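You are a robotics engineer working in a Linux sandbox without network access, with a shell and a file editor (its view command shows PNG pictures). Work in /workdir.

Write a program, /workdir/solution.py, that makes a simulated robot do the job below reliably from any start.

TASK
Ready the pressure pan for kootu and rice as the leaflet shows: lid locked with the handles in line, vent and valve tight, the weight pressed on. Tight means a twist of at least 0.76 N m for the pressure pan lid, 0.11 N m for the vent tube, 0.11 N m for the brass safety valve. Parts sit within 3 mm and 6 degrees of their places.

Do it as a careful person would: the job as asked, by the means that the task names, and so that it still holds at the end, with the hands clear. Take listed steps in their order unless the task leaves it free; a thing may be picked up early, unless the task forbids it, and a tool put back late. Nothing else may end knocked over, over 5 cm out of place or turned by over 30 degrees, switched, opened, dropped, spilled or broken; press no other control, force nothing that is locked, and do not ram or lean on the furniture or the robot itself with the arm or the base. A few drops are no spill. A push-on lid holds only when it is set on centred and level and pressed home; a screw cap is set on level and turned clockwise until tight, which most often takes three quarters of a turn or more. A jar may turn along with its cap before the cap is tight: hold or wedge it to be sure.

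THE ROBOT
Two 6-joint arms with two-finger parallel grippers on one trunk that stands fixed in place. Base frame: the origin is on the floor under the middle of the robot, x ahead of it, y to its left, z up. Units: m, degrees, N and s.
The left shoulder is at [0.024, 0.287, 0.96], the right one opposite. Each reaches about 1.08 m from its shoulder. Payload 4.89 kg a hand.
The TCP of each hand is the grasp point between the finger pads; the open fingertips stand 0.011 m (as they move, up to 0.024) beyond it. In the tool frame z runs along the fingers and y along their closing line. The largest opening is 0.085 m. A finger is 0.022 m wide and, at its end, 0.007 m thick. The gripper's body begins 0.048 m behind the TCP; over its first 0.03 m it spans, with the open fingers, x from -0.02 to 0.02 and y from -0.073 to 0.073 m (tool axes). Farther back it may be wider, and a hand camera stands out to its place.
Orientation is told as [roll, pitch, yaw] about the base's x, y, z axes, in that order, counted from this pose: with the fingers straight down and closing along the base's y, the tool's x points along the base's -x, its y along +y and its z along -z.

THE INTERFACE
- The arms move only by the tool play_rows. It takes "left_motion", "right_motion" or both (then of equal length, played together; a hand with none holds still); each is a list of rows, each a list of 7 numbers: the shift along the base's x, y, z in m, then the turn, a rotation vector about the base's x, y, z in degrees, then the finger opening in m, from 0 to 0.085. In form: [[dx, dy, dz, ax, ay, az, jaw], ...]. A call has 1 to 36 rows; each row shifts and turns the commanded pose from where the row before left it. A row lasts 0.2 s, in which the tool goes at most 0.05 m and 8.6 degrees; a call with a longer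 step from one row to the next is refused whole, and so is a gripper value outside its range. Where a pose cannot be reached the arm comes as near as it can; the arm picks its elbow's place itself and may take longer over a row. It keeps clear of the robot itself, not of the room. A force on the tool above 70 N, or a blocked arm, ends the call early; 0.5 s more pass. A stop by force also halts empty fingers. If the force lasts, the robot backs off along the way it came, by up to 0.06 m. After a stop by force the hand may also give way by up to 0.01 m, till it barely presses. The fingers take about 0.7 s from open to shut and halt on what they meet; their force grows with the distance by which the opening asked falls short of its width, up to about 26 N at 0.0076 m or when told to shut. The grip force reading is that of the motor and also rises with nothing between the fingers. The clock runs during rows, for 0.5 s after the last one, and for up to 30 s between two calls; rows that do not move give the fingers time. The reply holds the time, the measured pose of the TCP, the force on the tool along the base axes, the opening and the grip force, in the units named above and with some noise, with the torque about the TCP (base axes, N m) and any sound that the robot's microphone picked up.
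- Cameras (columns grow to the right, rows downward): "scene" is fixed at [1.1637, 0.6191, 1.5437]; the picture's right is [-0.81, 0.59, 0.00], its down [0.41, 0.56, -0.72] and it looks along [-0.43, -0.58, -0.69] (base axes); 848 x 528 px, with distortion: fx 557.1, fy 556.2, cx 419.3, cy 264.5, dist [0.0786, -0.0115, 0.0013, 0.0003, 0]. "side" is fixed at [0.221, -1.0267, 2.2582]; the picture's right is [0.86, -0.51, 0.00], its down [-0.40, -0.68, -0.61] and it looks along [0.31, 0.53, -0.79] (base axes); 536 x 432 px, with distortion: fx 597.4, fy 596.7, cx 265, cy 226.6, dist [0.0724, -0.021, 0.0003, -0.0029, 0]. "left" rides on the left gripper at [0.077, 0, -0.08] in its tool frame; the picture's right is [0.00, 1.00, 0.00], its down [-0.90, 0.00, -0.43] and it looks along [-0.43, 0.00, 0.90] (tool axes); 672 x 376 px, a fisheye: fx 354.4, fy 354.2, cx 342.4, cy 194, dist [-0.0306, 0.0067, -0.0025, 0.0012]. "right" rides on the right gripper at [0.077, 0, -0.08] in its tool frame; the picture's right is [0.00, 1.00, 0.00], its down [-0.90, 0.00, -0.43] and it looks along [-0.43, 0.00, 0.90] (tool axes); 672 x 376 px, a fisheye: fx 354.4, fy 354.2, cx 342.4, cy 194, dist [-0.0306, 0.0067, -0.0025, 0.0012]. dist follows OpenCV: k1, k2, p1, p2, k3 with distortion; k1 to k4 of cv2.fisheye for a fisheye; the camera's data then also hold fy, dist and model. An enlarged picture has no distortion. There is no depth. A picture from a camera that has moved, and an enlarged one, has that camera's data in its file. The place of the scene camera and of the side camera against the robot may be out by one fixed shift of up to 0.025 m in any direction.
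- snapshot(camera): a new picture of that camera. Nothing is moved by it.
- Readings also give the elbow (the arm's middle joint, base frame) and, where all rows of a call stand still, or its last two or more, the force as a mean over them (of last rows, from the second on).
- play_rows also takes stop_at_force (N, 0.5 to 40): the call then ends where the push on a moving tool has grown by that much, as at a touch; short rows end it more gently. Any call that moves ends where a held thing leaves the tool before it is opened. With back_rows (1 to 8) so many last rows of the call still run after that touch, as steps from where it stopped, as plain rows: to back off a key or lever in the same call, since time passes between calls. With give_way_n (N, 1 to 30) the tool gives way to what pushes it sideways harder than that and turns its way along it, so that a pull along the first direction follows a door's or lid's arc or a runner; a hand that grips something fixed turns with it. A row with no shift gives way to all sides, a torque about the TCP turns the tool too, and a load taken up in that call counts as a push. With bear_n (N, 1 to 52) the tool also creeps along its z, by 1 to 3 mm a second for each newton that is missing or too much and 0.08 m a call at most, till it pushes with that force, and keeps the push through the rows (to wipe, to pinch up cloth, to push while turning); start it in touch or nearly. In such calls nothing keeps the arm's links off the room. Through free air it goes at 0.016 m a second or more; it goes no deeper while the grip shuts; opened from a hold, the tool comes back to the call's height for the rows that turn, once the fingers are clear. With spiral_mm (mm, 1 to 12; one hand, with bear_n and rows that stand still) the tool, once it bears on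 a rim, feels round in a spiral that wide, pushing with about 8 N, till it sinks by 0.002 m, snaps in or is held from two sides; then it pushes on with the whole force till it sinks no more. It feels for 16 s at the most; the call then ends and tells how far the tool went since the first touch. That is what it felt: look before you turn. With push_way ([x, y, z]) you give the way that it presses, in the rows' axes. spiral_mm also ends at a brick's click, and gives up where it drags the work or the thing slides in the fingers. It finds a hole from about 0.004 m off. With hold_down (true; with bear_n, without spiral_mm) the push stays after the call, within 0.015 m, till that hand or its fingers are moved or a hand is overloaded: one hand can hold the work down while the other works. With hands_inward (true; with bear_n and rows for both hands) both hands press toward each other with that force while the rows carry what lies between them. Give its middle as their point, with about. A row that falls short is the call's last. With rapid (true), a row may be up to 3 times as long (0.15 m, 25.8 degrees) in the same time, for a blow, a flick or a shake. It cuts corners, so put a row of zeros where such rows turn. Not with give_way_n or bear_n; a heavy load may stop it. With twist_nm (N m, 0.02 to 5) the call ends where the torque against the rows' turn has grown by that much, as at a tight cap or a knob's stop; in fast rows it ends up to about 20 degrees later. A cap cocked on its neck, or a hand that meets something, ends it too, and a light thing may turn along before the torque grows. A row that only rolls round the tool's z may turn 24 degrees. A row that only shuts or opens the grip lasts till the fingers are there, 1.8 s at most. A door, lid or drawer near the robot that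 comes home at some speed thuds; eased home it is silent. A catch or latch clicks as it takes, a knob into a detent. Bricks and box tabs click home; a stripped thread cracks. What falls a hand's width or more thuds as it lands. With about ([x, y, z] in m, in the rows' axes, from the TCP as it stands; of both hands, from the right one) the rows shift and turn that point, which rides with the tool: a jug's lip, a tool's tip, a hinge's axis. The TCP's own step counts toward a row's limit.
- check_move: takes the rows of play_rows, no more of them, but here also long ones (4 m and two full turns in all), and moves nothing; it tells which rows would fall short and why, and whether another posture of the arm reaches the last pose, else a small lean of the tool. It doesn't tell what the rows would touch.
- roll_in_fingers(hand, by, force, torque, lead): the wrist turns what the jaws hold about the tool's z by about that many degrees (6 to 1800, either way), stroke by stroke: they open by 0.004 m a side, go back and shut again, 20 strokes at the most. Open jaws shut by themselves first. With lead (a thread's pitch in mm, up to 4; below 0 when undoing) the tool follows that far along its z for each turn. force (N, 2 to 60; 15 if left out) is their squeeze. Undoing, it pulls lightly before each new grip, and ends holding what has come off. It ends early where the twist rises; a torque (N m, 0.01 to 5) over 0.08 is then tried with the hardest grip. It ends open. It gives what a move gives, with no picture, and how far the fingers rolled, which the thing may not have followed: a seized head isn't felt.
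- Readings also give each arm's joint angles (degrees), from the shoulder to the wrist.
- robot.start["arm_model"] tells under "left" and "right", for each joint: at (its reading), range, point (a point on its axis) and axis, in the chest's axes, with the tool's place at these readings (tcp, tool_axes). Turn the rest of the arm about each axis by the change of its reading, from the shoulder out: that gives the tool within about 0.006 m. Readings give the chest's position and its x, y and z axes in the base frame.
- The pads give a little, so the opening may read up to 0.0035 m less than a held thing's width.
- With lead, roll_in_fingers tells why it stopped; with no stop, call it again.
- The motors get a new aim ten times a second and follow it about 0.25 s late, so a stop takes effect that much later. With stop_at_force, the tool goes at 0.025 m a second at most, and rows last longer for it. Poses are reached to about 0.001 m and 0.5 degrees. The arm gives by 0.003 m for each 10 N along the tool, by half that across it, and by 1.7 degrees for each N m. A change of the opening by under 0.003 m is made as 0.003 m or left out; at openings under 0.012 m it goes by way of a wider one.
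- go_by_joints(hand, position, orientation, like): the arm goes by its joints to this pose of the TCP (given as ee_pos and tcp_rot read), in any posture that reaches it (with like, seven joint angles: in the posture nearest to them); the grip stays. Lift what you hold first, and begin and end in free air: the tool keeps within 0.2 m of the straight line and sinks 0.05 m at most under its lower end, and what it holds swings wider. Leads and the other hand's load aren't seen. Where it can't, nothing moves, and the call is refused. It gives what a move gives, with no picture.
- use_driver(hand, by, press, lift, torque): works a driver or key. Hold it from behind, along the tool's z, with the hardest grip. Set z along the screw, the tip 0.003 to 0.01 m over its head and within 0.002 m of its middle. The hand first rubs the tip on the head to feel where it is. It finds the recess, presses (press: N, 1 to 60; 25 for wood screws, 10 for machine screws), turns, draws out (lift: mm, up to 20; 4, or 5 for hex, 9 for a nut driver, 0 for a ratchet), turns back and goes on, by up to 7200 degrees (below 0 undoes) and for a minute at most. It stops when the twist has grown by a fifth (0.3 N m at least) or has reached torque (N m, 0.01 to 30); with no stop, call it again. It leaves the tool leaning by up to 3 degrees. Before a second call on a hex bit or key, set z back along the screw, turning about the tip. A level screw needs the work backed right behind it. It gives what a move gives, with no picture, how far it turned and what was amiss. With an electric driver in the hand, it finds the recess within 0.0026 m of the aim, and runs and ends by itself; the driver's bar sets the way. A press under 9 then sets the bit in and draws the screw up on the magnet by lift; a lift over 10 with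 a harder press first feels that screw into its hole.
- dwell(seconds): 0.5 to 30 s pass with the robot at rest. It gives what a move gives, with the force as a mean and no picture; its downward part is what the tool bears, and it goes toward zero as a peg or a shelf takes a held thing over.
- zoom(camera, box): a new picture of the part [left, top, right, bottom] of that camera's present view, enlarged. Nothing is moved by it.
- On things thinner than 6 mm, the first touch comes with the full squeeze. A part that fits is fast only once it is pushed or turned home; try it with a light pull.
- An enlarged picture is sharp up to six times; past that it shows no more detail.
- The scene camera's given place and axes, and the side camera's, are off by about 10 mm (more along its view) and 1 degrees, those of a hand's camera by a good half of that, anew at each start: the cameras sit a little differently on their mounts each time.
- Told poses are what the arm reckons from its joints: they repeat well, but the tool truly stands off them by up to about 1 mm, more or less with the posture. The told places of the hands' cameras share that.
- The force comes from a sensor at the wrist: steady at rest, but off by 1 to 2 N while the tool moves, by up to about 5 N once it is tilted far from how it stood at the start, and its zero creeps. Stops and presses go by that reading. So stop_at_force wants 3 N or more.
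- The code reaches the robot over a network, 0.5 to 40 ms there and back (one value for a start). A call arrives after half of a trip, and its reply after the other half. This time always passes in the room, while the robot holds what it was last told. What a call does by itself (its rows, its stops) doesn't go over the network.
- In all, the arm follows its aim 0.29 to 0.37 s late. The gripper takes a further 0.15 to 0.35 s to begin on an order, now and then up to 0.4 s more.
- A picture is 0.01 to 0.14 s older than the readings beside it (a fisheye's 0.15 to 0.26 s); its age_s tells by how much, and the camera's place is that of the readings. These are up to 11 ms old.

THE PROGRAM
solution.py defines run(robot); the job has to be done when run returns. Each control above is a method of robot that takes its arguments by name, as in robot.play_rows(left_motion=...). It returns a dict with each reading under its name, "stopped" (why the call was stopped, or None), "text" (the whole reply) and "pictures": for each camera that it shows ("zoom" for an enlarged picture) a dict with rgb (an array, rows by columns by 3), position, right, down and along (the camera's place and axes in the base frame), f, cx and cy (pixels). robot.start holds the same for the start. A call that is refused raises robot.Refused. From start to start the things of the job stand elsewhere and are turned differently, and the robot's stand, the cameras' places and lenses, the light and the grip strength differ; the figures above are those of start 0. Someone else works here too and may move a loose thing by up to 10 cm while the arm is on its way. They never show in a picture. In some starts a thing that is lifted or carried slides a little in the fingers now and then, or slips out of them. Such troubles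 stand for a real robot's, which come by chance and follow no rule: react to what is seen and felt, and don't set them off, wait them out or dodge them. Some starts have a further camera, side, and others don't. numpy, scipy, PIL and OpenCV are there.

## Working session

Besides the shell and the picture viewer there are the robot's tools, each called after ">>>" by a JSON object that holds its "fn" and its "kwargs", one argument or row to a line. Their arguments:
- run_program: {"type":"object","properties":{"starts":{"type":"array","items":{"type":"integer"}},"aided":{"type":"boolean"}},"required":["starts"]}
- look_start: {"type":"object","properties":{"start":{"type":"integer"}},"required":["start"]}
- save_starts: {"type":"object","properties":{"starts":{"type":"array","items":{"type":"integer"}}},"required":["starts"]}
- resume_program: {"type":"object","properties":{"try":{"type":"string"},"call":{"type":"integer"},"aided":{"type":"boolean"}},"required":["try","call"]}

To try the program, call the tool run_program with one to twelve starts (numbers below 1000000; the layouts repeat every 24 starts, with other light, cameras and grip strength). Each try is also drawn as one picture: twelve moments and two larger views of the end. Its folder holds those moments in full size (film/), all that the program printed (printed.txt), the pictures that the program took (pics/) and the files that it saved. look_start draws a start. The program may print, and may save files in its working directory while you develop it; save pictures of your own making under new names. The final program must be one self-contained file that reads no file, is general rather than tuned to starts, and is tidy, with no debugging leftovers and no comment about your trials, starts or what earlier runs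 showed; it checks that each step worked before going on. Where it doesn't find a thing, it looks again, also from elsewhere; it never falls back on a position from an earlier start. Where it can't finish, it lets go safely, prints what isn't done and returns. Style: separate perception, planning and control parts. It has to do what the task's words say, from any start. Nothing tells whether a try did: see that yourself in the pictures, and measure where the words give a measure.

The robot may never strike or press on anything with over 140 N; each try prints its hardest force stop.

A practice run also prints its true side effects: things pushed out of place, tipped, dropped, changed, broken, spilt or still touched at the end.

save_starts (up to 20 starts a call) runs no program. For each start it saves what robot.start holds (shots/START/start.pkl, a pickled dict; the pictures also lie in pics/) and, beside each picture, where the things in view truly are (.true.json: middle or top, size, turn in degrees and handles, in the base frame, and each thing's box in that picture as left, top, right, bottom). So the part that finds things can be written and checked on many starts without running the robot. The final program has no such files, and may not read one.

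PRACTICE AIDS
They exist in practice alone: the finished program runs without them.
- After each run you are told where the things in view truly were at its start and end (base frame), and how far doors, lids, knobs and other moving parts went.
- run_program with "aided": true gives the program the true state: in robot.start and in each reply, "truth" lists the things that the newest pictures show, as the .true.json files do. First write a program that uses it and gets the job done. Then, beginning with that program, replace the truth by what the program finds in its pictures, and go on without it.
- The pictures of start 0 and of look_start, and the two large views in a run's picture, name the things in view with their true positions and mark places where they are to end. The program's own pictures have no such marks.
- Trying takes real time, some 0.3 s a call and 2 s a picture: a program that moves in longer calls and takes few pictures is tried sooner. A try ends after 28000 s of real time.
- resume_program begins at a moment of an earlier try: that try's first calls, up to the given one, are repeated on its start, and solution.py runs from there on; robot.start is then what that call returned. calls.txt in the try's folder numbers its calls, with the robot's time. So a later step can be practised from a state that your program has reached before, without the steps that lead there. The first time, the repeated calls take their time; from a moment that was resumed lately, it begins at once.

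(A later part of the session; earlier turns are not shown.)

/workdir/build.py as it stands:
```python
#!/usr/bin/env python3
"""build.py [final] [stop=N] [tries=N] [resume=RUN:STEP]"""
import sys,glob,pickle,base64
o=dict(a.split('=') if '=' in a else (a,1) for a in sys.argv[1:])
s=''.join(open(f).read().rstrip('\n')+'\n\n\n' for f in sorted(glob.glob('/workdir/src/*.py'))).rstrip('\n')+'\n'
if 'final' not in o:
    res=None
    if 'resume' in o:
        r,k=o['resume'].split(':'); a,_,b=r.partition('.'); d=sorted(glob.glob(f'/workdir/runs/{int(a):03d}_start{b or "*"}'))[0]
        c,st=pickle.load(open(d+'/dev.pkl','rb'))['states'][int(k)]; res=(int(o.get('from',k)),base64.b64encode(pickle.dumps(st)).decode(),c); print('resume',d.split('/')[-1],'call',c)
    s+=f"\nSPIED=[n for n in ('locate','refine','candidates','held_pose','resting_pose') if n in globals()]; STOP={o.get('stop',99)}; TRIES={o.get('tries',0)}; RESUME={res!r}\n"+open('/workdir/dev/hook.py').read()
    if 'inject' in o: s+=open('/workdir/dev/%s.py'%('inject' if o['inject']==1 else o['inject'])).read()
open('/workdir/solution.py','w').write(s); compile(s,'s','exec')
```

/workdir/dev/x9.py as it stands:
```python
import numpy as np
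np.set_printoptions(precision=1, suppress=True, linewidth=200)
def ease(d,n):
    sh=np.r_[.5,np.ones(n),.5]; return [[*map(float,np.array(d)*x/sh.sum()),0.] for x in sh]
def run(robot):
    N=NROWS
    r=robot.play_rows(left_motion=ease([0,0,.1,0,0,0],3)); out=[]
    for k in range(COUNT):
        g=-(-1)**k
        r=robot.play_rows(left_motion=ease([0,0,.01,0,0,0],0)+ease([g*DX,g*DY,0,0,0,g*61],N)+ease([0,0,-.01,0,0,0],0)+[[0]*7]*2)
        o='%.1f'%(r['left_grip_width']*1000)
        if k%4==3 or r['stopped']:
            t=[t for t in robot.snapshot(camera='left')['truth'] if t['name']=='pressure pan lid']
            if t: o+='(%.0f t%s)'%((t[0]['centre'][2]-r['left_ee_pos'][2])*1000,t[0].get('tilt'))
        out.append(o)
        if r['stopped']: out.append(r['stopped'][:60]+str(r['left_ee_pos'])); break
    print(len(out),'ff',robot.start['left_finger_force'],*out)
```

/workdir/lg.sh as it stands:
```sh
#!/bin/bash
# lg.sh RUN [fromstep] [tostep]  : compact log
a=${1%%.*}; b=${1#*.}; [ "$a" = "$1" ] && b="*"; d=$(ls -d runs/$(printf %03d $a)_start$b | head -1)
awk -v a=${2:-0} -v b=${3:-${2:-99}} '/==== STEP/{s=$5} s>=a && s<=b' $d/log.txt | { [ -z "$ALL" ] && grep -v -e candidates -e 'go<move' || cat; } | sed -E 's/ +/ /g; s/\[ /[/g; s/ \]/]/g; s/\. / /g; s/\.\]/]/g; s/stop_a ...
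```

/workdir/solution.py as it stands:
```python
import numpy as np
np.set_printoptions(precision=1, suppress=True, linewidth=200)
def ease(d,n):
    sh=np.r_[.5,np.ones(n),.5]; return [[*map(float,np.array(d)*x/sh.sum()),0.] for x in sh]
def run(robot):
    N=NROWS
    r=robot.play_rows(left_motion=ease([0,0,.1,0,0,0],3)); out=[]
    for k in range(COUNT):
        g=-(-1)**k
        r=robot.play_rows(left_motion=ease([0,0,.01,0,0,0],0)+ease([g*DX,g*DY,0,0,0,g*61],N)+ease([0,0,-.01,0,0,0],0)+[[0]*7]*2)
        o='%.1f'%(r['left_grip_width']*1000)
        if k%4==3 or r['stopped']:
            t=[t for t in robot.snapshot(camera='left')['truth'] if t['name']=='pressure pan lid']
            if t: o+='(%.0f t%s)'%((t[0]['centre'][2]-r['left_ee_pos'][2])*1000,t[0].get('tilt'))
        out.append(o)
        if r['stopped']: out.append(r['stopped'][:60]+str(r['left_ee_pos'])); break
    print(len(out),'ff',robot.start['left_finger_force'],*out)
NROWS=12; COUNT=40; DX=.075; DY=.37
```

```bash
cd /workdir; for r in 57.519 57.521 57.524; do TQ=1 ALL=1 ./lg.sh $r 8 8 | grep -A1 'go<rise' | head -2 | cut -c1-90; done; (cat dev/x9.py; echo "NROWS=26; COUNT=40; DX=.075; DY=.37") > solution.py
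```

```text
[151 316s] L go<rise [801.6 365.2 825.9] [-0.5 -0.3 1.5] w58.5 F [-0.5 0.6 -4.5] T [0.18, 
[152 321s] L go<move [792.3 -14 926.5] [0 -0.6 -61.6] w58.5 F [-0.6 0.5 -4.5] T [0.02, -0.
[158 335s] L go<rise [851 458 825.7] [0.2 -0.1 1.4] w58.5 F [0.7 -0.5 -4.3] T [0.29, 0.12,
[159 340s] L go<move [825 60.5 924.6] [-0.6 -0.3 -59.3] w58.5 F [0.7 -0.1 -4.2] T [0.11, -
[164 348s] L go<rise [847 455.9 825] [0.5 0 -0.1] w58.3 F [0.7 -0.3 -4.4] T [0.24, 0.07, 0
[165 353s] L go<move [826.2 54.2 925.6] [-0.1 0.1 -62.9] w58.3 F [0.7 -0.7 -4.4] T [0.15, 
```

>>> {"fn": "resume_program", "kwargs": {
  "try": "057_start520",
  "call": 166,
  "aided": true
}}

```text
start 520: the program ran to its end; ended at 384 s after 5 calls; force stops 0; side effects: small cooker is still touched; picture: runs/073_start520/film.png
truly, at the start (base frame, m): pressure pan middle [0.85, 0.001, 0.796], turned -179.0 degrees; lifting trivet middle [0.772, -0.22, 0.794], turned -89.0 degrees; rice pan middle [0.766, -0.418, 0.766], turned -89.0 degrees; cabbage pan middle [0.945, -0.234, 0.766], turned -89.0 degrees; flat pan cover middle [0.939, -0.414, 0.755], turned -89.0 degrees; red washer middle [0.737, 0.455, 0.754], turned -90.0 degrees; black washer middle [0.737, 0.315, 0.754], turned -90.0 degrees; pressure pan lid middle [0.897, 0.316, 0.769], turned -90.0 degrees; vent tube middle [0.737, 0.385, 0.765], turned -90.0 degrees; brass safety valve middle [0.737, 0.245, 0.752], turned -90.0 degrees; small whistle weight middle [0.737, 0.175, 0.767], turned -90.0 degrees; teal tray middle [0.852, -0.316, 0.746], turned -89.0 degrees
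truly, at the end (base frame, m): pressure pan middle [0.73, 0.023, 0.796], turned -180.0 degrees; lifting trivet middle [0.797, 0.024, 0.795], turned 0.0 degrees; cabbage pan middle [0.797, 0.025, 0.813], turned -86.0 degrees; flat pan cover middle [0.797, 0.024, 0.841], turned -89.0 degrees; red washer middle [0.737, 0.455, 0.754], turned -90.0 degrees; black washer middle [0.737, 0.315, 0.754], turned -90.0 degrees; pressure pan lid middle [0.744, -0.003, 0.877], turned -148.0 degrees; vent tube middle [0.737, 0.385, 0.765], turned -90.0 degrees; brass safety valve middle [0.737, 0.245, 0.752], turned -90.0 degrees; small whistle weight middle [0.737, 0.175, 0.767], turned -90.0 degrees; teal tray middle [0.847, 0.315, 0.748], turned -90.0 degrees; leaflet middle [1.175, -0.023, 0.873], turned -92.0 degrees; teal tray middle [0.852, -0.316, 0.746], turned -89.0 degrees
4 ff 37.9 58.4 58.8 44.0(-58 t4) stopped in row 31 (left hand): the held thing left the tool;[0.8209, 0.0338, 0.9346]
```

```bash
cd /workdir && ls && diff -r src src_066 && ./build.py final && md5sum solution.py tmp/solution_066.py && wc -l solution.py src/* && cat dev/x9.py
```

```text
build.py
dev
last.sh
lg.sh
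mont.py
pics
runs
shots
solution.py
src
src_017
src_024
src_030
src_039
src_043
src_049
src_057
src_064
src_066
start0
tmp
302b90816883c430f83d1190261938a6  solution.py
302b90816883c430f83d1190261938a6  tmp/solution_066.py
  1956 solution.py
   144 src/1_geometry.py
   244 src/2_shapes.py
   420 src/3_perception.py
   250 src/4_planning.py
   149 src/5_control.py
   749 src/6_task.py
  3912 total
import numpy as np
np.set_printoptions(precision=1, suppress=True, linewidth=200)
def ease(d,n):
    sh=np.r_[.5,np.ones(n),.5]; return [[*map(float,np.array(d)*x/sh.sum()),0.] for x in sh]
def run(robot):
    N=NROWS
    r=robot.play_rows(left_motion=ease([0,0,.1,0,0,0],3)); out=[]
    for k in range(COUNT):
        g=-(-1)**k
        r=robot.play_rows(left_motion=ease([0,0,.01,0,0,0],0)+ease([g*DX,g*DY,0,0,0,g*61],N)+ease([0,0,-.01,0,0,0],0)+[[0]*7]*2)
        o='%.1f'%(r['left_grip_width']*1000)
        if k%4==3 or r['stopped']:
            t=[t for t in robot.snapshot(camera='left')['truth'] if t['name']=='pressure pan lid']
            if t: o+='(%.0f t%s)'%((t[0]['centre'][2]-r['left_ee_pos'][2])*1000,t[0].get('tilt'))
        out.append(o)
        if r['stopped']: out.append(r['stopped'][:60]+str(r['left_ee_pos'])); break
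    print(len(out),'ff',robot.start['left_finger_force'],*out)
```

```bash
cd /workdir && cat src/6_task.py
```

```text
# ======================================================================================
# The job
# ======================================================================================

LOOSE_THINGS = {"right": (TRIVET, RICE, CABBAGE, COVER),
                "left": (LID, RED_WASHER, VENT, BLACK_WASHER, VALVE, WEIGHT)}
LOOKOUTS = {"right": [(x, y, 1.08) for x, y in ((0.68, -0.24), (0.80, -0.42), (0.78, -0.05), (0.66, -0.46),
                                                (0.82, -0.24), (0.62, 0.0), (0.56, -0.3), (0.68, 0.12))],
            "left": [(x, y, 1.02) for x, y in ((0.66, 0.32), (0.66, 0.50), (0.66, 0.14), (0.80, 0.42),
                                               (0.80, 0.24), (0.55, 0.32), (0.70, -0.04))]}
PARKED = {"right": hand_pose((0.48, -0.40, 1.08)), "left": hand_pose((0.48, 0.42, 1.08))}
# distance (as a share of the usual one), yaw, slant, ahead, aside
CALIBRATION_VIEWS = ((1, 0, 0, 17, 0), (1, 85, 0, 12, 0), (1.5, 30, 0, 17, 20), (1, 0, 28, 17, 0),
                     (1.5, -30, 0, 32, -10), (1, -85, 0, 12, 0))
LID_TWIST = 1.3                   # N m, against the 0.76 asked for
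LID_START = 30.0                  # the angle between the handles at which the lid is set on
LID_RESTART = 46.0                # turned back out of the lugs, it runs free a while before they take again
LID_PERCH_Z = TABLE_Z + LID_FOOT + 0.004      # the foot of a lid that lies askew on the pan
NUT_TWISTS = (0.18, 0.18, 0.15, 0.13)       # N m, against the 0.11 asked for; a weak grip slips first
THREAD_LEAD = 1.25                # mm
STACK = {TRIVET: 0.005, RICE: 0.012, CABBAGE: 0.051, COVER: 0.090}      # feet above the pan's foot
BORNE_BY = {RICE: TRIVET, CABBAGE: RICE, COVER: CABBAGE}
NESTING = (CABBAGE, COVER)
RICE_PLAY = 0.0022                # how far the rice pan slides on the trivet before it takes it along
TOLERANCE, ANGLE_TOLERANCE = 0.003, 6.0
WORK_YAW = 55.0                   # the left hand's yaw over the lid


class Job:
    def __init__(self, robot):
        self.robot = robot
        self.left, self.right = Hand(robot, "left"), Hand(robot, "right")
        self.known = {}           # where each thing was last seen
        self.taken = {}           # where each thing was last picked up from the table
        self.misses = Counter()   # how often the fingers have failed to grip each thing
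        self.regrips = Counter()  # how often each thing has slid so far that it was gripped anew
        self.placed = set()       # what has been let go of at its seat
        self.stack = {}           # the poses of the things in the pan, in the pan's frame
        self.home = None          # where the pan stood before it was drawn near

    def steps(self):
        return [("the right hand's camera checked", self.right, lambda: self.get_ready(self.right, TRIVET)),
                ("the pan drawn within reach", self.right, self.draw_pan),
                ("the trivet in the pan", self.right, lambda: self.put_in_pan(TRIVET)),
                ("the rice pan on the trivet", self.right, lambda: self.put_in_pan(RICE)),
                ("the cabbage pan on the rice pan", self.right, lambda: self.put_in_pan(CABBAGE)),
                ("the cover on the cabbage pan", self.right, lambda: self.put_in_pan(COVER)),
                ("the left hand's camera checked", self.left, lambda: self.get_ready(self.left, RED_WASHER)),
                ("the pan held by its handle", self.right, self.steady_pan),
                ("the lid set on", self.left, self.put_lid),
                ("the lid locked", self.left, self.lock_lid),
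                ("the red washer on its stud", self.left, lambda: self.put_washer(RED_WASHER, VENT_STUD)),
                ("the vent tube tight", self.left, lambda: self.screw_on(VENT, VENT_STUD)),
                ("the black washer on its stud", self.left, lambda: self.put_washer(BLACK_WASHER, VALVE_STUD)),
                ("the safety valve tight", self.left, lambda: self.screw_on(VALVE, VALVE_STUD)),
                ("the weight pressed on", self.left, self.put_weight),
                ("the pan back in its place", self.right, self.return_pan)]

    # ---- moving and looking ----------------------------------------------------------

    def obstacles(self, but=None):
        return np.vstack([np.zeros((0, 4))] + [columns(shape, pose) for shape, pose in self.known.items()
                                                if shape is not but])

    def move(self, hand, goal, jaw=None, but=None):
        """Take a hand to a pose, over whatever lies between; by a nearer way if the arm falls short."""
        def waypoints(spare):
            return route(hand.side, hand.pose, hand.wound, goal, hand.hull(), self.obstacles(but), spare)

        hand.jaw = hand.jaw if jaw is None else jaw
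        try:
            hand.go(*waypoints(0.006))
        except OutOfReach:
            hand.go(*waypoints(0.03))

    def move_near(self, hand, goal):
        """Take a hand to a pose for looking, or as near to it as is clear and within reach."""
        hand.jaw = hand.jaw if hand.holds else 0.085
        for _ in range(2):
            goal = within_reach(hand.side, clear_above(goal, hand.hull(), self.obstacles()), 0.012)
        self.move(hand, goal)

    def view_of(self, hand, shape, pose, yaw=0.0, margin=0.012):
        """An enlarged view of a thing from nearly straight above."""
        middle = pose @ shape.pivot
        distance, ahead = (0.165, 5) if shape.small else (0.10 + 1.7 * shape.radius, 21)
        self.move_near(hand, viewing_pose(middle, distance, yaw, ahead=ahead))
        return hand.look(middle, shape.radius + margin)

    def at_rest(self, shape, pose):
        """The level pose in which a loose thing lies at that place; the lid may lie on the pan."""
        on_pan = shape is LID and LID in self.taken and apart(pose, self.known[PAN]) < PAN.radius
        return levelled(shape, pose).at_height(LID_PERCH_Z if on_pan else shape.rest_z)

    def may_lie_at(self, hand, shape, pose):
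        """Whether a place is worth a close look: near the hand's reach, not in the pan, not in the air."""
        if shape in self.taken:         # far to the side of where the hands have been, there may be a wall
            sides = [place.p[1] for place in (self.known[PAN], *self.taken.values())]
            if not min(sides) - 0.13 < pose.p[1] < max(sides) + 0.13:
                return False
        by_pan = bool(self.taken) and apart(pose, self.known[PAN]) < PAN.radius
        high = pose.p[2] > TABLE_Z + PAN.height / 2
        return shape is PAN or (spare_reach(hand.side, pose.p) > -0.07 and by_pan == high)

    def survey(self, hand, lookout, wanted):
        """Note where the loose things of a hand's side lie; gives the candidates for one of them."""
        self.move_near(hand, hand_pose(lookout))
        view, found = hand.look(), []

        def sightings(shape):
            heights = [shape.rest_z] + [LID_PERCH_Z] * (shape is LID and LID in self.taken)
            return best_first(fit for z in heights for fit in candidates(view, shape, z)
                              if self.may_lie_at(hand, shape, fit.pose))[:2]

        for shape in dict.fromkeys((*LOOSE_THINGS[hand.side], PAN, wanted)):
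            if shape is wanted or not (shape in self.known or shape is hand.holds):
                fits = sightings(shape)
                if fits and fits[0].merit > (0.35 if shape in self.known else 0.27):
                    self.known[shape] = self.at_rest(shape, fits[0].pose)
                if shape is wanted:
                    found = [fit for fit in fits if fit.merit > 0.12]
        found += [fit for form in TOPPLED.get(wanted, ()) for fit in sightings(form) if fit.merit > 0.2]
        return best_first(found)

    def guesses(self, hand, shape):
        """Where a thing may lie: its last place, then what the lookouts show, clear sightings first."""
        lookouts, faint = list(LOOKOUTS[hand.side]), []
        if shape in self.known:
            x, y, _ = self.known[shape].p
            lookouts.insert(0, (x - 0.06, y, 1.02))
            if self.may_lie_at(hand, shape, self.known[shape]):
                yield self.known[shape]
        for lookout in lookouts:
            fits = self.survey(hand, lookout, shape)
            faint += [fit for fit in fits if fit.merit < 0.27]
            yield from (fit.pose for fit in fits if fit.merit >= 0.27)
        yield from (fit.pose for fit in best_first(faint)[:8])

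    def look_closely(self, hand, shape, guess):
        guess, yaw = self.at_rest(shape, guess), 0.0
        if shape in GRIPS:
            guess = self.handiest(hand, shape, guess)
            yaw = np.clip(upright(guess @ GRIPS[shape].tool).yaw, -YAW_LIMIT, YAW_LIMIT)
        view = self.view_of(hand, shape, guess, yaw, 0.02)
        if hand.calibrated:
            return view, resting_pose(view, shape, guess)
        return view, locate(view, shape, guess, 0.018, 6, ASKEW, span(0.028, 0.007))

    def find(self, hand, shape):
        """A close view of a thing and its fit in it; the thing is searched for where need be."""
        for guess in self.guesses(hand, shape):
            view, fit = self.look_closely(hand, shape, guess)
            if hand.calibrated and fit.good and apart(fit.pose, guess) > 0.016:     # at the view's edge
                view, fit = self.look_closely(hand, shape, fit.pose)
            if fit.sure:
                self.known[shape] = fit.pose
                return view, fit
        raise Trouble(f"the {shape.name} was not found")

    def get_ready(self, hand, shape):
        """Learn how a hand's camera sits on its mount, from views of one thing."""
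        other = self.left if hand is self.right else self.right
        self.move(other, PARKED[other.side])
        hand.correction, sightings, misfit = Pose([0, 0, 0]), [], 0.0
        pose = self.find(hand, shape)[1].pose
        for share, *angles in CALIBRATION_VIEWS:
            middle = pose.at_height(shape.rest_z) @ shape.pivot
            self.move_near(hand, viewing_pose(middle, share * (0.15 + shape.radius), *angles))
            view = hand.look(middle, shape.radius + 0.025)
            fit = locate(view, shape, pose, 0.028, 0, ASKEW, span(0.007, 0.007))
            if fit.sure:
                sightings.append((view, fit))
                hand.correction, pose, misfit = calibrate(sightings, shape)
        if len(sightings) < len(CALIBRATION_VIEWS) - 1:
            raise Trouble(f"the {shape.name} was not seen well enough")
        if misfit > 0.0006:
            raise Trouble(f"the views of the {shape.name} do not agree")
        hand.calibrated, self.known[shape] = True, pose

    # ---- picking and carrying --------------------------------------------------------

    def handiest(self, hand, shape, pose):
        """The pose by which to grip a thing; after a failed grip, the hand comes from another side."""
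        yaw = (0, 90, 45, -45, -90)[self.misses[shape] % 5]
        return best_turn(hand.side, shape, pose, self.obstacles(shape), yaw)

    def find_upright(self, hand, shape):
        """A close view of a thing and its pose in it; a toppled fitting is first stood up."""
        for _ in range(6):
            view, fit = self.find(hand, shape)
            if fit.shape is shape:
                return view, fit.pose
            self.turn_up(hand, shape, fit)
        raise Trouble(f"the {shape.name} does not stand up")

    def turn_up(self, hand, shape, fit):
        """One move toward standing a toppled fitting up, where the vent tube has left room for it."""
        self.taken.setdefault(shape, fit.pose)
        spot = Pose(self.taken[VENT].p + [0.008, 0, 0])
        grip, place = righting_move(fit.shape, fit.pose, spot, 90 * (self.misses[shape] % 2))
        self.move(hand, (fit.pose @ grip.tool).raised(grip.hover), grip.opening, but=shape)
        self.grasp(hand, shape, fit.pose, grip)
        hand.rise(0.025)
        self.put_down(hand, place, grip)
        self.known[shape] = spot

    def pick(self, hand, shape):
        grip = GRIPS[shape]
        above, pose = self.find_upright(hand, shape)
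        pose, leans = self.handiest(hand, shape, pose), pose.tilt > 1.5
        tool = pose @ grip.tool
        hover = max(grip.hover, 0.008 - headroom(tool @ hand_hull(grip.opening), self.obstacles(shape), 0))
        self.move(hand, tool.raised(hover), grip.opening, but=shape)
        near = self.look_at_grip(hand, shape, pose)
        freedom = LOOSE if leans else UPRIGHT
        pose = refine([above, near], shape, pose, freedom, 0.0012 / near.pixel_size(pose.p)).pose
        if not locate(near, shape, pose, 0.0015, 0, freedom).good:
            raise Trouble(f"the {shape.name} is no longer where it was seen")
        pose = pose if leans else levelled(shape, pose)
        if pose.p[2] < TABLE_Z + PAN.height / 2:
            self.taken[shape] = pose
        self.grasp(hand, shape, pose, grip)
        hand.rise(0.025)

    def grasp(self, hand, shape, pose, grip):
        """Come down on a thing from right above it, and grip it."""
        tool = pose @ grip.tool
        self.misses[shape] += 1
        if hand.lower_to(tool):
            if hand.pose.p[2] > tool.p[2] + grip.slack:
                raise Trouble(f"the fingers met something on the way to the {shape.name}")
            hand.rise(0.002)
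        hand.shut(shape, pose, grip.width)
        self.misses[shape] -= 1
        hand.load.p[1] = grip.tool.inverse().p[1]       # the closing fingers centre it
        del self.known[shape]
        self.placed.discard(shape)

    @staticmethod
    def look_at_grip(hand, shape, pose):
        if shape.small:
            return hand.look(pose @ shape.pivot, 0.012 + max(shape.radius, 0.45 * shape.height))
        return hand.look()

    def see_load(self, hand, view):
        """Measure how the held thing sits in the fingers, and leave it out of later fits in that view."""
        shape, expected = hand.holds, hand.pose @ hand.load
        fit = held_pose(view, shape, expected, hand.pose @ GRIPS[shape].pinch, GRIPS[shape].sag)
        if not fit.good:
            raise Trouble(f"the {shape.name} is not seen well in the fingers")
        hand.load = hand.pose.inverse() @ fit.pose
        slid = max(norm(fit.pose.p - expected.p) / (0.004 if shape.small else 0.009),
                   (hand.width - hand.held_width) / 0.0011)
        if slid > 1 + self.regrips[shape] / 2:
            self.regrips[shape] += 1
            raise Trouble(f"the {shape.name} has slid in the fingers")
        view.block(shape, fit.pose)

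    def set_down(self, hand, seat, slack=0.003, force=4.0):
        """Lower the held thing onto its seat and make sure that it got there; tells whether that was felt."""
        tool = seat @ hand.load.inverse()
        hand.go(tool.at_height(hand.pose.p[2]))
        felt = hand.lower_to(tool.raised(0.009), force + 1) or hand.lower_to(tool.raised(-0.006), force, 0.0015)
        if hand.pose.p[2] > tool.p[2] + slack:
< truncated lines 265-439 >
...nd.load.inverse())
        view = hand.look()
        self.see_load(hand, view)
        self.see_pan(view)
        if shape is RICE:
            tool = dipped(seat, 13.0, 0.023) @ hand.load.inverse()
            hand.go(tool.raised(PAN.height))
            if hand.lower_to(tool.raised(0.009), 5):
                raise Trouble("the rice pan caught on its way down")
            hand.lower_to(tool, 3, 0.0015)
        elif shape is CABBAGE:
            sag = Pose(UP, FINGERS_DOWN @ hand.load.R).tilt
            self.set_down(hand, dipped(seat, max(2.0, sag), 0.008), 0.007, 5.5)
        elif shape is TRIVET:           # let go of, it settles a little away from the gripped strip
            self.set_down(hand, seat @ Pose([-0.0009, 0, 0]), 0.007)
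        else:
            self.set_down(hand, seat, 0.007)
        self.leave_in_pan(seat)

    def leave_in_pan(self, seat):
        """Let go and back out. The snug cover is first pressed home, then centred with what it is on."""
        hand = self.right
        if hand.holds is COVER:
            hand.lower_to(hand.pose.p[2] - 0.018, 14, 0.001)
            hand.feel((self.known[PAN].p - seat.p) * [1, 1, 0], 9, 0.001)
        self.leave(hand, seat)
        out = hand.pose.at_height(TABLE_Z + 0.15)
        hand.go(hand.pose @ Pose(-UP * 0.02), out, stride=0.015)
        hand.go(within_reach(hand.side, hand_pose(out.p + UP * 0.01, upright(out).yaw)))

    def correct_in_pan(self, shape):
        """Shift a thing to its seat; one that rides on a rim is taken out and put in afresh."""
        hand, lying, seat = self.right, self.known[shape], self.seat_in_pan(shape)
        if shape is RICE:
            return self.nudge_rice()
        self.grasp_in_pan(shape)
        if shape is TRIVET:
            tool = seat @ hand.load.inverse()
            hand.go(hand.pose.raised(0.0035), tool.at_height(hand.pose.p[2] + 0.0035))
            hand.lower_to(tool, 3, 0.0015)
            self.leave_in_pan(seat)
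        elif shape is COVER and lying.tilt < 3 and self.stands_proud(shape) < 0.0015:
            self.leave_in_pan(lying)
        else:
            hand.go(hand.pose.raised(PAN.height + 0.004 - STACK[shape]), stride=0.006)
            self.put_back(hand)
            self.put_in_pan(BORNE_BY[shape])
            self.carry_into_pan(shape)

    def grasp_in_pan(self, shape):
        hand, grip, pose = self.right, GRIPS[shape], self.known[shape]
        if not shape.period:
            pose = pose @ level_pose([0, 0, 0], self.seat_in_pan(shape).yaw - pose.yaw)
        pose = as_gripped(grip, pose)
        pose = pose.shifted(room_in_pan(self.known[PAN], pose @ grip.tool))
        if shape is CABBAGE:
            pose = leaning_in(pose)
        self.move(hand, (pose @ grip.tool).at_height(TABLE_Z + 0.16), grip.release)
        self.grasp(hand, shape, pose, grip)

    def nudge_rice(self):
        """Push the rice pan to its seat with the shut fingers, from inside its wall.

        If the trivet is off the middle, the rice pan is first pushed beyond its play, to drag it there.
        """
        hand, rice, goal = self.right, self.known[RICE], self.seat_in_pan(RICE).p
        trivet = self.stack[TRIVET].p * [1, 1, 0]
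        if norm(trivet) > 0.0021:
            goal = self.known[PAN] @ (-unit(trivet) * RICE_PLAY)
        miss = (goal - levelled(RICE, rice).p) * [1, 1, 0]
        tool, way = nudging_pose(rice, unit(miss))
        over_pan = hand_pose(rice.at_height(TABLE_Z + 0.16).p, upright(tool).yaw)
        self.move(hand, over_pan, 0.0)
        hand.go(tool.raised(0.025), stride=0.015)
        if not hand.lower_to(tool):
            hand.feel(unit(miss) * way + miss, 9, 0.001)
            hand.go(tool, stride=0.005)
        hand.go(tool.raised(0.025), over_pan, stride=0.015)

    # ---- the lid ---------------------------------------------------------------------

    def put_lid(self):
        if LID not in self.placed:
            from_seat = self.find(self.left, LID)[1].pose.p - self.known[PAN].raised(LID_FOOT).p
            if norm(from_seat) > PAN.radius:
                self.find_pan(self.left)
            if norm(from_seat) > TOLERANCE:         # else it has dropped right into its seat
                self.carry_lid()
        self.see_lid()

    def carry_lid(self):
        hand, seat = self.left, self.known[PAN] @ level_pose(UP * LID_FOOT, LID_START)
        self.pick(hand, LID)
        self.move(hand, seat.raised(0.022) @ hand.load.inverse())
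        self.see_load(hand, hand.look())
        self.set_down(hand, seat)
        hand.swivel(seat.p, -10, bear_n=10)
        self.leave(hand, hand.pose @ hand.load)
        hand.rise(0.03)

    def see_lid(self, yaw=0.0):
        hand, guess = self.left, self.known[LID]
        view = self.view_of(hand, LID, guess, yaw)
        pose = turned_by_edges(view, LID, locate(view, LID, guess, 0.006, 4, UPRIGHT).pose, 30)
        fit = locate(view, LID, pose, 0.003, 1.5, UPRIGHT)
        if not fit.good or fit.pose.p[2] > TABLE_Z + LID_FOOT + 0.005:
            raise Trouble("the lid is not seen down on the pan")
        self.known[LID] = levelled(LID, fit.pose).at_height(TABLE_Z + LID_FOOT)
        return self.known[LID]

    def between_handles(self, lid):
        return wrap(lid.yaw - self.known[PAN].yaw)

    def lock_lid(self):
        """Turn the lid home; if it comes tight off the line, undo it and begin from farther back."""
        self.see_lid()
        start = None
        for allowed in (3.5, 4.5, ANGLE_TOLERANCE):
            twist = self.turn_lid(start)
            between = self.between_handles(self.see_lid(WORK_YAW))
            if abs(between) < allowed:
                return print(f"The lid is locked with {twist:.2f} N m, {between:.1f} degrees off the line.")
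            start = LID_RESTART if start is None else np.clip(start - between, LID_START, 2 * LID_START)
        raise Trouble("the handles are not in line")

    def turn_lid(self, start):
        """Turn the lid by its handle, first back to an angle if one is given; gives the twist reached."""
        hand, grip, lid = self.left, LID_HANDLE_GRIP, self.known[LID]
        tool = lid @ grip.tool
        self.move(hand, tool.raised(grip.hover), grip.opening)
        if hand.lower_to(tool):
            raise Trouble("the fingers met something on the way to the lid's handle")
        hand.rest(3)
        free_force, twists = hand.force, [0.0]
        hand.shut(LID, lid, grip.width)
        if start is not None:
            hand.swivel(lid.p, start - self.between_handles(lid))
        while np.mean(twists[-2:]) < LID_TWIST:
            between = self.between_handles(hand.pose @ hand.load)
            step = 0.6 if abs(between) < 4 or twists[-1] > 0.65 else 1.8
            if twists[-1] >= LID_TWIST:
                hand.rest(3)
            elif between < -21 or len(twists) > 120 or hand.swivel(lid.p, -step):
                raise Trouble("the lid does not come tight")
            twists.append(hand.twist_about(lid.p, free_force))
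            self.known[LID] = hand.pose @ hand.load
        hand.open(grip.release)
        hand.rise(grip.hover)
        return np.mean(twists[-2:])

    # ---- the fittings on the lid -----------------------------------------------------

    def look_on_lid(self, shape, guess):
        """The pose of a fitting on the lid, from two views with the empty left hand; None if it isn't there."""
        hand = self.left
        above = self.view_of(hand, shape, guess, WORK_YAW)
        first = locate(above, shape, guess, 0.005, 30, UPRIGHT).pose.at_height(guess.p[2])
        middle = first @ shape.pivot
        self.move_near(hand, viewing_pose(middle, 0.165, WORK_YAW, ahead=33))
        aslant = self.look_at_grip(hand, shape, first)
        fit = max((refine([above, aslant], shape, first.raised(z), UPRIGHT, 0.001 / aslant.pixel_size(middle))
                   for z in (0.0, 0.003, 0.006)), key=lambda fit: fit.edges)
        if not (fit.good and fit.has_own_colour(above)):
            return None
        self.known[shape] = level_pose(fit.pose.p, WORK_YAW)
        return self.known[shape]

    def measure(self, shape, guess):
        if not self.look_on_lid(shape, guess):
            raise Trouble(f"the {shape.name} is not seen on the lid")
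        return self.known[shape]

    def slip_over(self, shape, top, depth):
        """Lower a small part over the top of a stud or tube, by that depth at most."""
        hand = self.left
        self.pick(hand, shape)
        for spiral in (2, 3, 4):
            self.move(hand, top.raised(0.018) @ hand.load.inverse())
            self.see_load(hand, self.look_at_grip(hand, shape, hand.pose @ hand.load))
            tool = top @ hand.load.inverse()
            hand.go(tool.raised(0.003), stride=0.01)
            hand.settle(tool)
            met = hand.lower_to(tool.p[2] - depth, 3, max(0.001, depth / 15))
            enough = 0.0035
            if met and tool.p[2] - hand.pose.p[2] < max(0.004, depth / 2):
                if "sank" in str(hand.rest(5, bear_n=5, spiral_mm=spiral)):
                    enough = 0.002
            deep = not met or tool.p[2] - hand.pose.p[2] >= enough
            if deep or hand.tug():                  # a thread that has caught holds it back
                return self.leave(hand, hand.pose @ hand.load)
        raise Trouble(f"the {shape.name} does not go on")

    def put_washer(self, washer, stud):
        if washer in self.taken and self.lies_around(washer, stud):
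            return
        seat = self.measure(stud, self.known[LID] @ Pose(SEATS[stud]))
        self.slip_over(washer, seat.raised(stud.height), 0.005)
        self.left.rise(0.03)
        if not self.lies_around(washer, stud):
            raise Trouble(f"the {washer.name} does not lie around its stud")

    def lies_around(self, washer, stud):
        """Look for a washer around its stud, where it also shows whether the pan has given way."""
        seat = self.known[stud]
        view = self.view_of(self.left, washer, seat, WORK_YAW)
        fit = locate(view, washer, seat, 0.006, 0, LOOSE)
        there = fit.good and fit.has_own_colour(view) and apart(fit.pose, seat) < 0.006
        if there and apart(fit.pose, seat) > 0.001:
            self.known[stud] = seat.shifted((fit.pose.p - seat.p) * [1, 1, 0])
        return there

    def screw_on(self, nut, stud):
        hand, grip, seat = self.left, GRIPS[nut], self.known[stud]
        if nut in self.taken and self.look_on_lid(nut, seat.raised(0.002)):
            tool = self.known[nut] @ grip.tool
            self.move(hand, tool.raised(grip.hover), grip.release, but=nut)
            if hand.lower_to(tool):
                raise Trouble(f"the fingers met something on the way to the {nut.name}")
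            hand.call("roll_in_fingers", hand=hand.side, by=-240, force=30, lead=-THREAD_LEAD)
        else:
            self.slip_over(nut, seat.raised(stud.height), 0.008)
            hand.settle(seat)
        for twist in NUT_TWISTS:
            reply = hand.call("roll_in_fingers", hand=hand.side, by=1800, force=30, torque=twist,
                              lead=THREAD_LEAD)
            if reply["stopped"]:
                break
        hand.rise(nut.height + 0.01)
        gap = self.measure(nut, seat.raised(0.002)).p[2] - seat.p[2] - 0.002
        if "torque" not in str(reply["stopped"]) or gap > TOLERANCE:
            raise Trouble(f"the {nut.name} does not come tight")
        print(f"The {nut.name} is down on its washer and holds {twist} N m.")

    def touch_weight(self):
        """Bring the shut fingers down on the weight; tells whether it is there, on the vent tube."""
        hand, seat = self.left, self.known[VENT].raised(WEIGHT_FOOT)
        tool = hand_pose(seat.p + UP * (WEIGHT.height + fingertip(0)), WORK_YAW)
        self.move(hand, tool.raised(0.02))
        hand.open(0.0)
        return hand.lower_to(tool.p[2] - 0.003, 3, 0.001)

    def put_weight(self):
        hand, vent = self.left, self.known[VENT]
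        if not (WEIGHT in self.taken and self.touch_weight()):
            hand.heard = ""
            self.slip_over(WEIGHT, vent.raised(VENT.height), 0.028)
            if not self.touch_weight():
                raise Trouble("the weight is not on the vent tube")
        for push in (10, 20, 30, 40, 51):
            if "snap" not in hand.heard:
                hand.rest(7, bear_n=push)
        gap = hand.pose.p[2] - fingertip(0) - WEIGHT.height - WEIGHT_FOOT - vent.p[2]
        hand.rise(0.03)
        if "snap" not in hand.heard and gap > 0.0007:
            raise Trouble("the weight does not snap on")

    # ---- when a step fails -----------------------------------------------------------

    def recover(self, hand):
        """Empty a hand and get it clear after a mishap, so that the step can be tried afresh."""
        if hand.holds in GRIPS and hand.holds not in self.placed:
            try:
                hand.rise(0.03)
                return self.put_back(hand)
            except Trouble as trouble:
                print(f"Trouble: {trouble}.")
                if hand.holds:
                    hand.lower_to(TABLE_Z)
        if hand.jaw == 0:
            hand.open(min(0.085, max(hand.width + 0.009, 0.0125)))
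        with suppress(Trouble):
            hand.rise(0.04)

    def attempt(self, hand, step, tries=6):
        """Try a step till it works; a slip, which tells nothing about the step, counts for less."""
        while True:
            try:
                return step()
            except Trouble as trouble:
                print(f"Trouble: {trouble}.")
                if isinstance(trouble, Slip):       # it is looked for first right below where it was missed
                    self.known[trouble.shape] = self.at_rest(trouble.shape, trouble.pose)
                self.recover(hand)
                tries -= 0.5 if isinstance(trouble, Slip) else 1
                if tries <= 0:
                    raise

    def stand_down(self):
        """Let go of everything safely and take the hands away; tells whether the pan is back in its place."""
        actions = [lambda hand=hand: self.recover(hand) for hand in (self.left, self.right)
                   if hand.holds in GRIPS]
        for action in (*actions, self.return_pan):
            try:
                action()
            except (Trouble, self.robot.Refused) as trouble:
                print(f"Trouble: {trouble}.")
        return self.home is None or apart(self.known[PAN], self.home) < 0.02


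def run(robot):
    job = Job(robot)
    steps = job.steps()
    for done, (_, hand, step) in enumerate(steps):
        try:
            job.attempt(hand, step)
        except (Trouble, robot.Refused) as trouble:
            undone = steps[done:-1] if job.stand_down() else steps[done:]
            names = "; ".join(name for name, _, _ in undone) or "the hands parked"
            print(f"Stopped, since {trouble}. Not done: {names}.")
            return
    print("The pressure pan is ready.")
```

```bash
cd /workdir && sed -n 228,412p src/6_task.py
```

```text
        self.misses[shape] += 1
        if hand.lower_to(tool):
            if hand.pose.p[2] > tool.p[2] + grip.slack:
                raise Trouble(f"the fingers met something on the way to the {shape.name}")
            hand.rise(0.002)
        hand.shut(shape, pose, grip.width)
        self.misses[shape] -= 1
        hand.load.p[1] = grip.tool.inverse().p[1]       # the closing fingers centre it
        del self.known[shape]
        self.placed.discard(shape)

    @staticmethod
    def look_at_grip(hand, shape, pose):
        if shape.small:
            return hand.look(pose @ shape.pivot, 0.012 + max(shape.radius, 0.45 * shape.height))
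        return hand.look()

    def see_load(self, hand, view):
        """Measure how the held thing sits in the fingers, and leave it out of later fits in that view."""
        shape, expected = hand.holds, hand.pose @ hand.load
        fit = held_pose(view, shape, expected, hand.pose @ GRIPS[shape].pinch, GRIPS[shape].sag)
        if not fit.good:
            raise Trouble(f"the {shape.name} is not seen well in the fingers")
        hand.load = hand.pose.inverse() @ fit.pose
        slid = max(norm(fit.pose.p - expected.p) / (0.004 if shape.small else 0.009),
                   (hand.width - hand.held_width) / 0.0011)
        if slid > 1 + self.regrips[shape] / 2:
            self.regrips[shape] += 1
            raise Trouble(f"the {shape.name} has slid in the fingers")
        view.block(shape, fit.pose)

    def set_down(self, hand, seat, slack=0.003, force=4.0):
        """Lower the held thing onto its seat and make sure that it got there; tells whether that was felt."""
        tool = seat @ hand.load.inverse()
        hand.go(tool.at_height(hand.pose.p[2]))
        felt = hand.lower_to(tool.raised(0.009), force + 1) or hand.lower_to(tool.raised(-0.006), force, 0.0015)
        if hand.pose.p[2] > tool.p[2] + slack:
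            raise Trouble(f"the {hand.holds.name} caught on its way down")
        return felt

    def leave(self, hand, seat):
        shape = hand.holds
        hand.open(GRIPS[shape].release)
        self.known[shape] = seat
        self.placed.add(shape)

    def put_down(self, hand, place, grip):
        """Set the held thing down at a place, or as near to there as the arm reaches."""
        shape, over = hand.holds, place.raised(0.025) @ hand.load.inverse()
        self.move(hand, within_reach(hand.side, over))
        place = place.shifted(within_reach(hand.side, over).p - over.p)
        if not (self.set_down(hand, place, 0.02) or hand.feel(-UP * 0.015, 3, 0.001)):
            raise Trouble(f"nothing was felt under the {shape.name}")
        hand.open(grip.opening)
        self.known[shape] = place
        hand.rise(grip.hover)

    def put_back(self, hand):
        self.put_down(hand, self.taken[hand.holds], GRIPS[hand.holds])

    # ---- the pan ---------------------------------------------------------------------

    def find_pan(self, hand):
        view, fit = self.find(hand, PAN)
        self.known[PAN] = on_table(PAN, refine([view], PAN, fit.pose, UPRIGHT).pose, view.camera.p)
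        return view, self.known[PAN]

    def see_pan(self, view):
        """The pan's pose as a view shows it; it must still stand where it was found."""
        fit = locate(view, PAN, self.known[PAN], 0.006, 2, UPRIGHT)
        if not fit.good or apart(fit.pose, self.known[PAN]) > 0.004:
            raise Trouble("the pan is no longer where it was seen")
        return levelled(PAN, fit.pose)

    def hold_pan(self):
        hand = self.right
        _, pan = self.find_pan(hand)
        self.move(hand, (pan @ PAN_HANDLE_TOOL).raised(0.06), 0.06)
        view = hand.look()
        if view.brightness(pan @ HANDLE_END) > 0.6 * view.brightness(pan @ BESIDE_HANDLE_END):
            raise Trouble("the pan is no longer where it was seen")
        if hand.lower_to(pan @ PAN_HANDLE_TOOL, 6):
            raise Trouble("the fingers met something on the way to the pan's handle")
        hand.shut(PAN, pan, PAN_HANDLE_WIDTH)

    def slide_pan(self, goal):
        """Slide the held pan over the table, and let go of it."""
        hand = self.right
        hand.go(hand.pose.shifted((goal.p - (hand.pose @ hand.load).p) * [1, 1, 0]), stride=0.012)
        self.known[PAN] = (hand.pose @ hand.load).at_height(TABLE_Z)
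        hand.open(0.06)
        hand.go(hand.pose.raised(0.09))

    def overlook_pan(self):
        """A view of the table before the pan; it also tells at which of the six lugs the handle is."""
        hand = self.right
        _, pan = self.find_pan(hand)
        self.move_near(hand, viewing_pose(pan.p - [0.17, 0, 0], 0.42, ahead=22))
        view = hand.look()
        turned = turned_by_marks(view, PAN, pan)
        if abs(wrap(turned.yaw - pan.yaw)) > 10:
            self.known[PAN] = turned
            self.find_pan(hand)
        return view

    def draw_pan(self):
        """Slide the pan to where both hands reach it; once filled, only at need: its contents creep."""
        for allowed in (0.010, 0.010) if self.placed else (0.004, 0.004, 0.008):
            view = self.overlook_pan()
            pan = self.known[PAN]
            if reach_lacking(pan) < allowed:
                return
            places = grid(pan.p[0] + np.arange(-0.42, 0.1, 0.004), pan.p[1] + span(0.26, 0.004), [TRAY_Z])
            goal = work_place(pan, places, *table_map(view, places))
            if apart(goal, pan) > 0.004:
                self.hold_pan()
                self.home = self.home or self.known[PAN]
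                self.slide_pan(goal)
        raise Trouble("the pan does not stand within reach of both hands")

    def steady_pan(self):
        before = self.known[PAN]
        self.draw_pan()
        if apart(before, self.known[PAN]) > 0.005:
            self.put_in_pan(COVER)
        self.hold_pan()

    def return_pan(self):
        hand = self.right
        self.move(self.left, PARKED["left"], 0.085)
        if hand.holds is PAN:
            self.slide_pan(self.home or self.known[PAN])
        self.move(hand, PARKED["right"], 0.085)

    # ---- what goes into the pan ------------------------------------------------------

    def support_of(self, shape):
        """The pose, in the pan's frame, of what a thing in the pan rests on."""
        return self.stack[BORNE_BY[shape]] if shape in BORNE_BY else Pose([0, 0, 0])

    def seat_in_pan(self, shape):
        """A thing's pose at its seat, with its gripped side turned to the right hand.

        What doesn't nest goes halfway between the middle of what bears it and that of the pan.
        """
        offset = self.support_of(shape).p * [1, 1, 0] * (1.0 if shape in NESTING else 0.5)
        return self.known[PAN] @ level_pose(offset + UP * STACK[shape], 180)

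    def is_in_pan(self, shape):
        """Look for a thing in the pan, and note how it sits there."""
        hand = self.right
        aslant, pan = self.find_pan(hand)
        mouth = pan @ PAN.pivot
        for distance, yaw in ((0.25, -110), (0.28, -65)):
            self.move_near(hand, viewing_pose(mouth, distance, yaw, -18, 18))
            above = hand.look(mouth, PAN.radius + 0.008)
            fit = locate(above, shape, self.seat_in_pan(shape), 0.012, 8, UPRIGHT, (0.0, 0.004))
            if fit.sure and fit.edges > 0.6:        # the other round things in there match in part
                pose, around = fit.pose, self.see_pan(above)
                if shape in NESTING:
                    pose = leaning_pose([aslant, above], shape, pose)
                    around = levelled(PAN, refine([aslant, above], PAN, around, UPRIGHT).pose)
                self.stack[shape] = around.inverse() @ levelled(shape, pose)
                self.known[shape] = pan @ around.inverse() @ pose
                if shape is RICE:                   # which may have dragged the trivet along
                    tops = locate(above, TRIVET_TOPS, self.seat_in_pan(TRIVET), 0.006, 6, UPRIGHT)
                    if tops.edges > 0.5:
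                        self.stack[TRIVET] = around.inverse() @ levelled(TRIVET_TOPS, tops.pose)
                return True
        return False

    def stands_proud(self, shape):
        return self.stack[shape].p[2] - STACK[shape]

    def miss_in_pan(self, shape):
        """How far a thing sits from its seat, as a share of what is allowed."""
        pose, proud = self.stack[shape], self.stands_proud(shape)
        rides = proud > (0.00045 if shape in NESTING else 0.0013)
        misses = [proud / TOLERANCE, 1.2 * self.known[shape].tilt / ANGLE_TOLERANCE, 0.9 * rides]
        if shape not in NESTING:
            misses.append(apart(pose, self.support_of(shape)) / TOLERANCE)
        if shape is not CABBAGE:        # which is centred along with its cover
            misses.append(norm(pose.p[:2]) / TOLERANCE)
        if shape is TRIVET:
            misses.append(abs(wrap(pose.yaw, 180)) / ANGLE_TOLERANCE)
```

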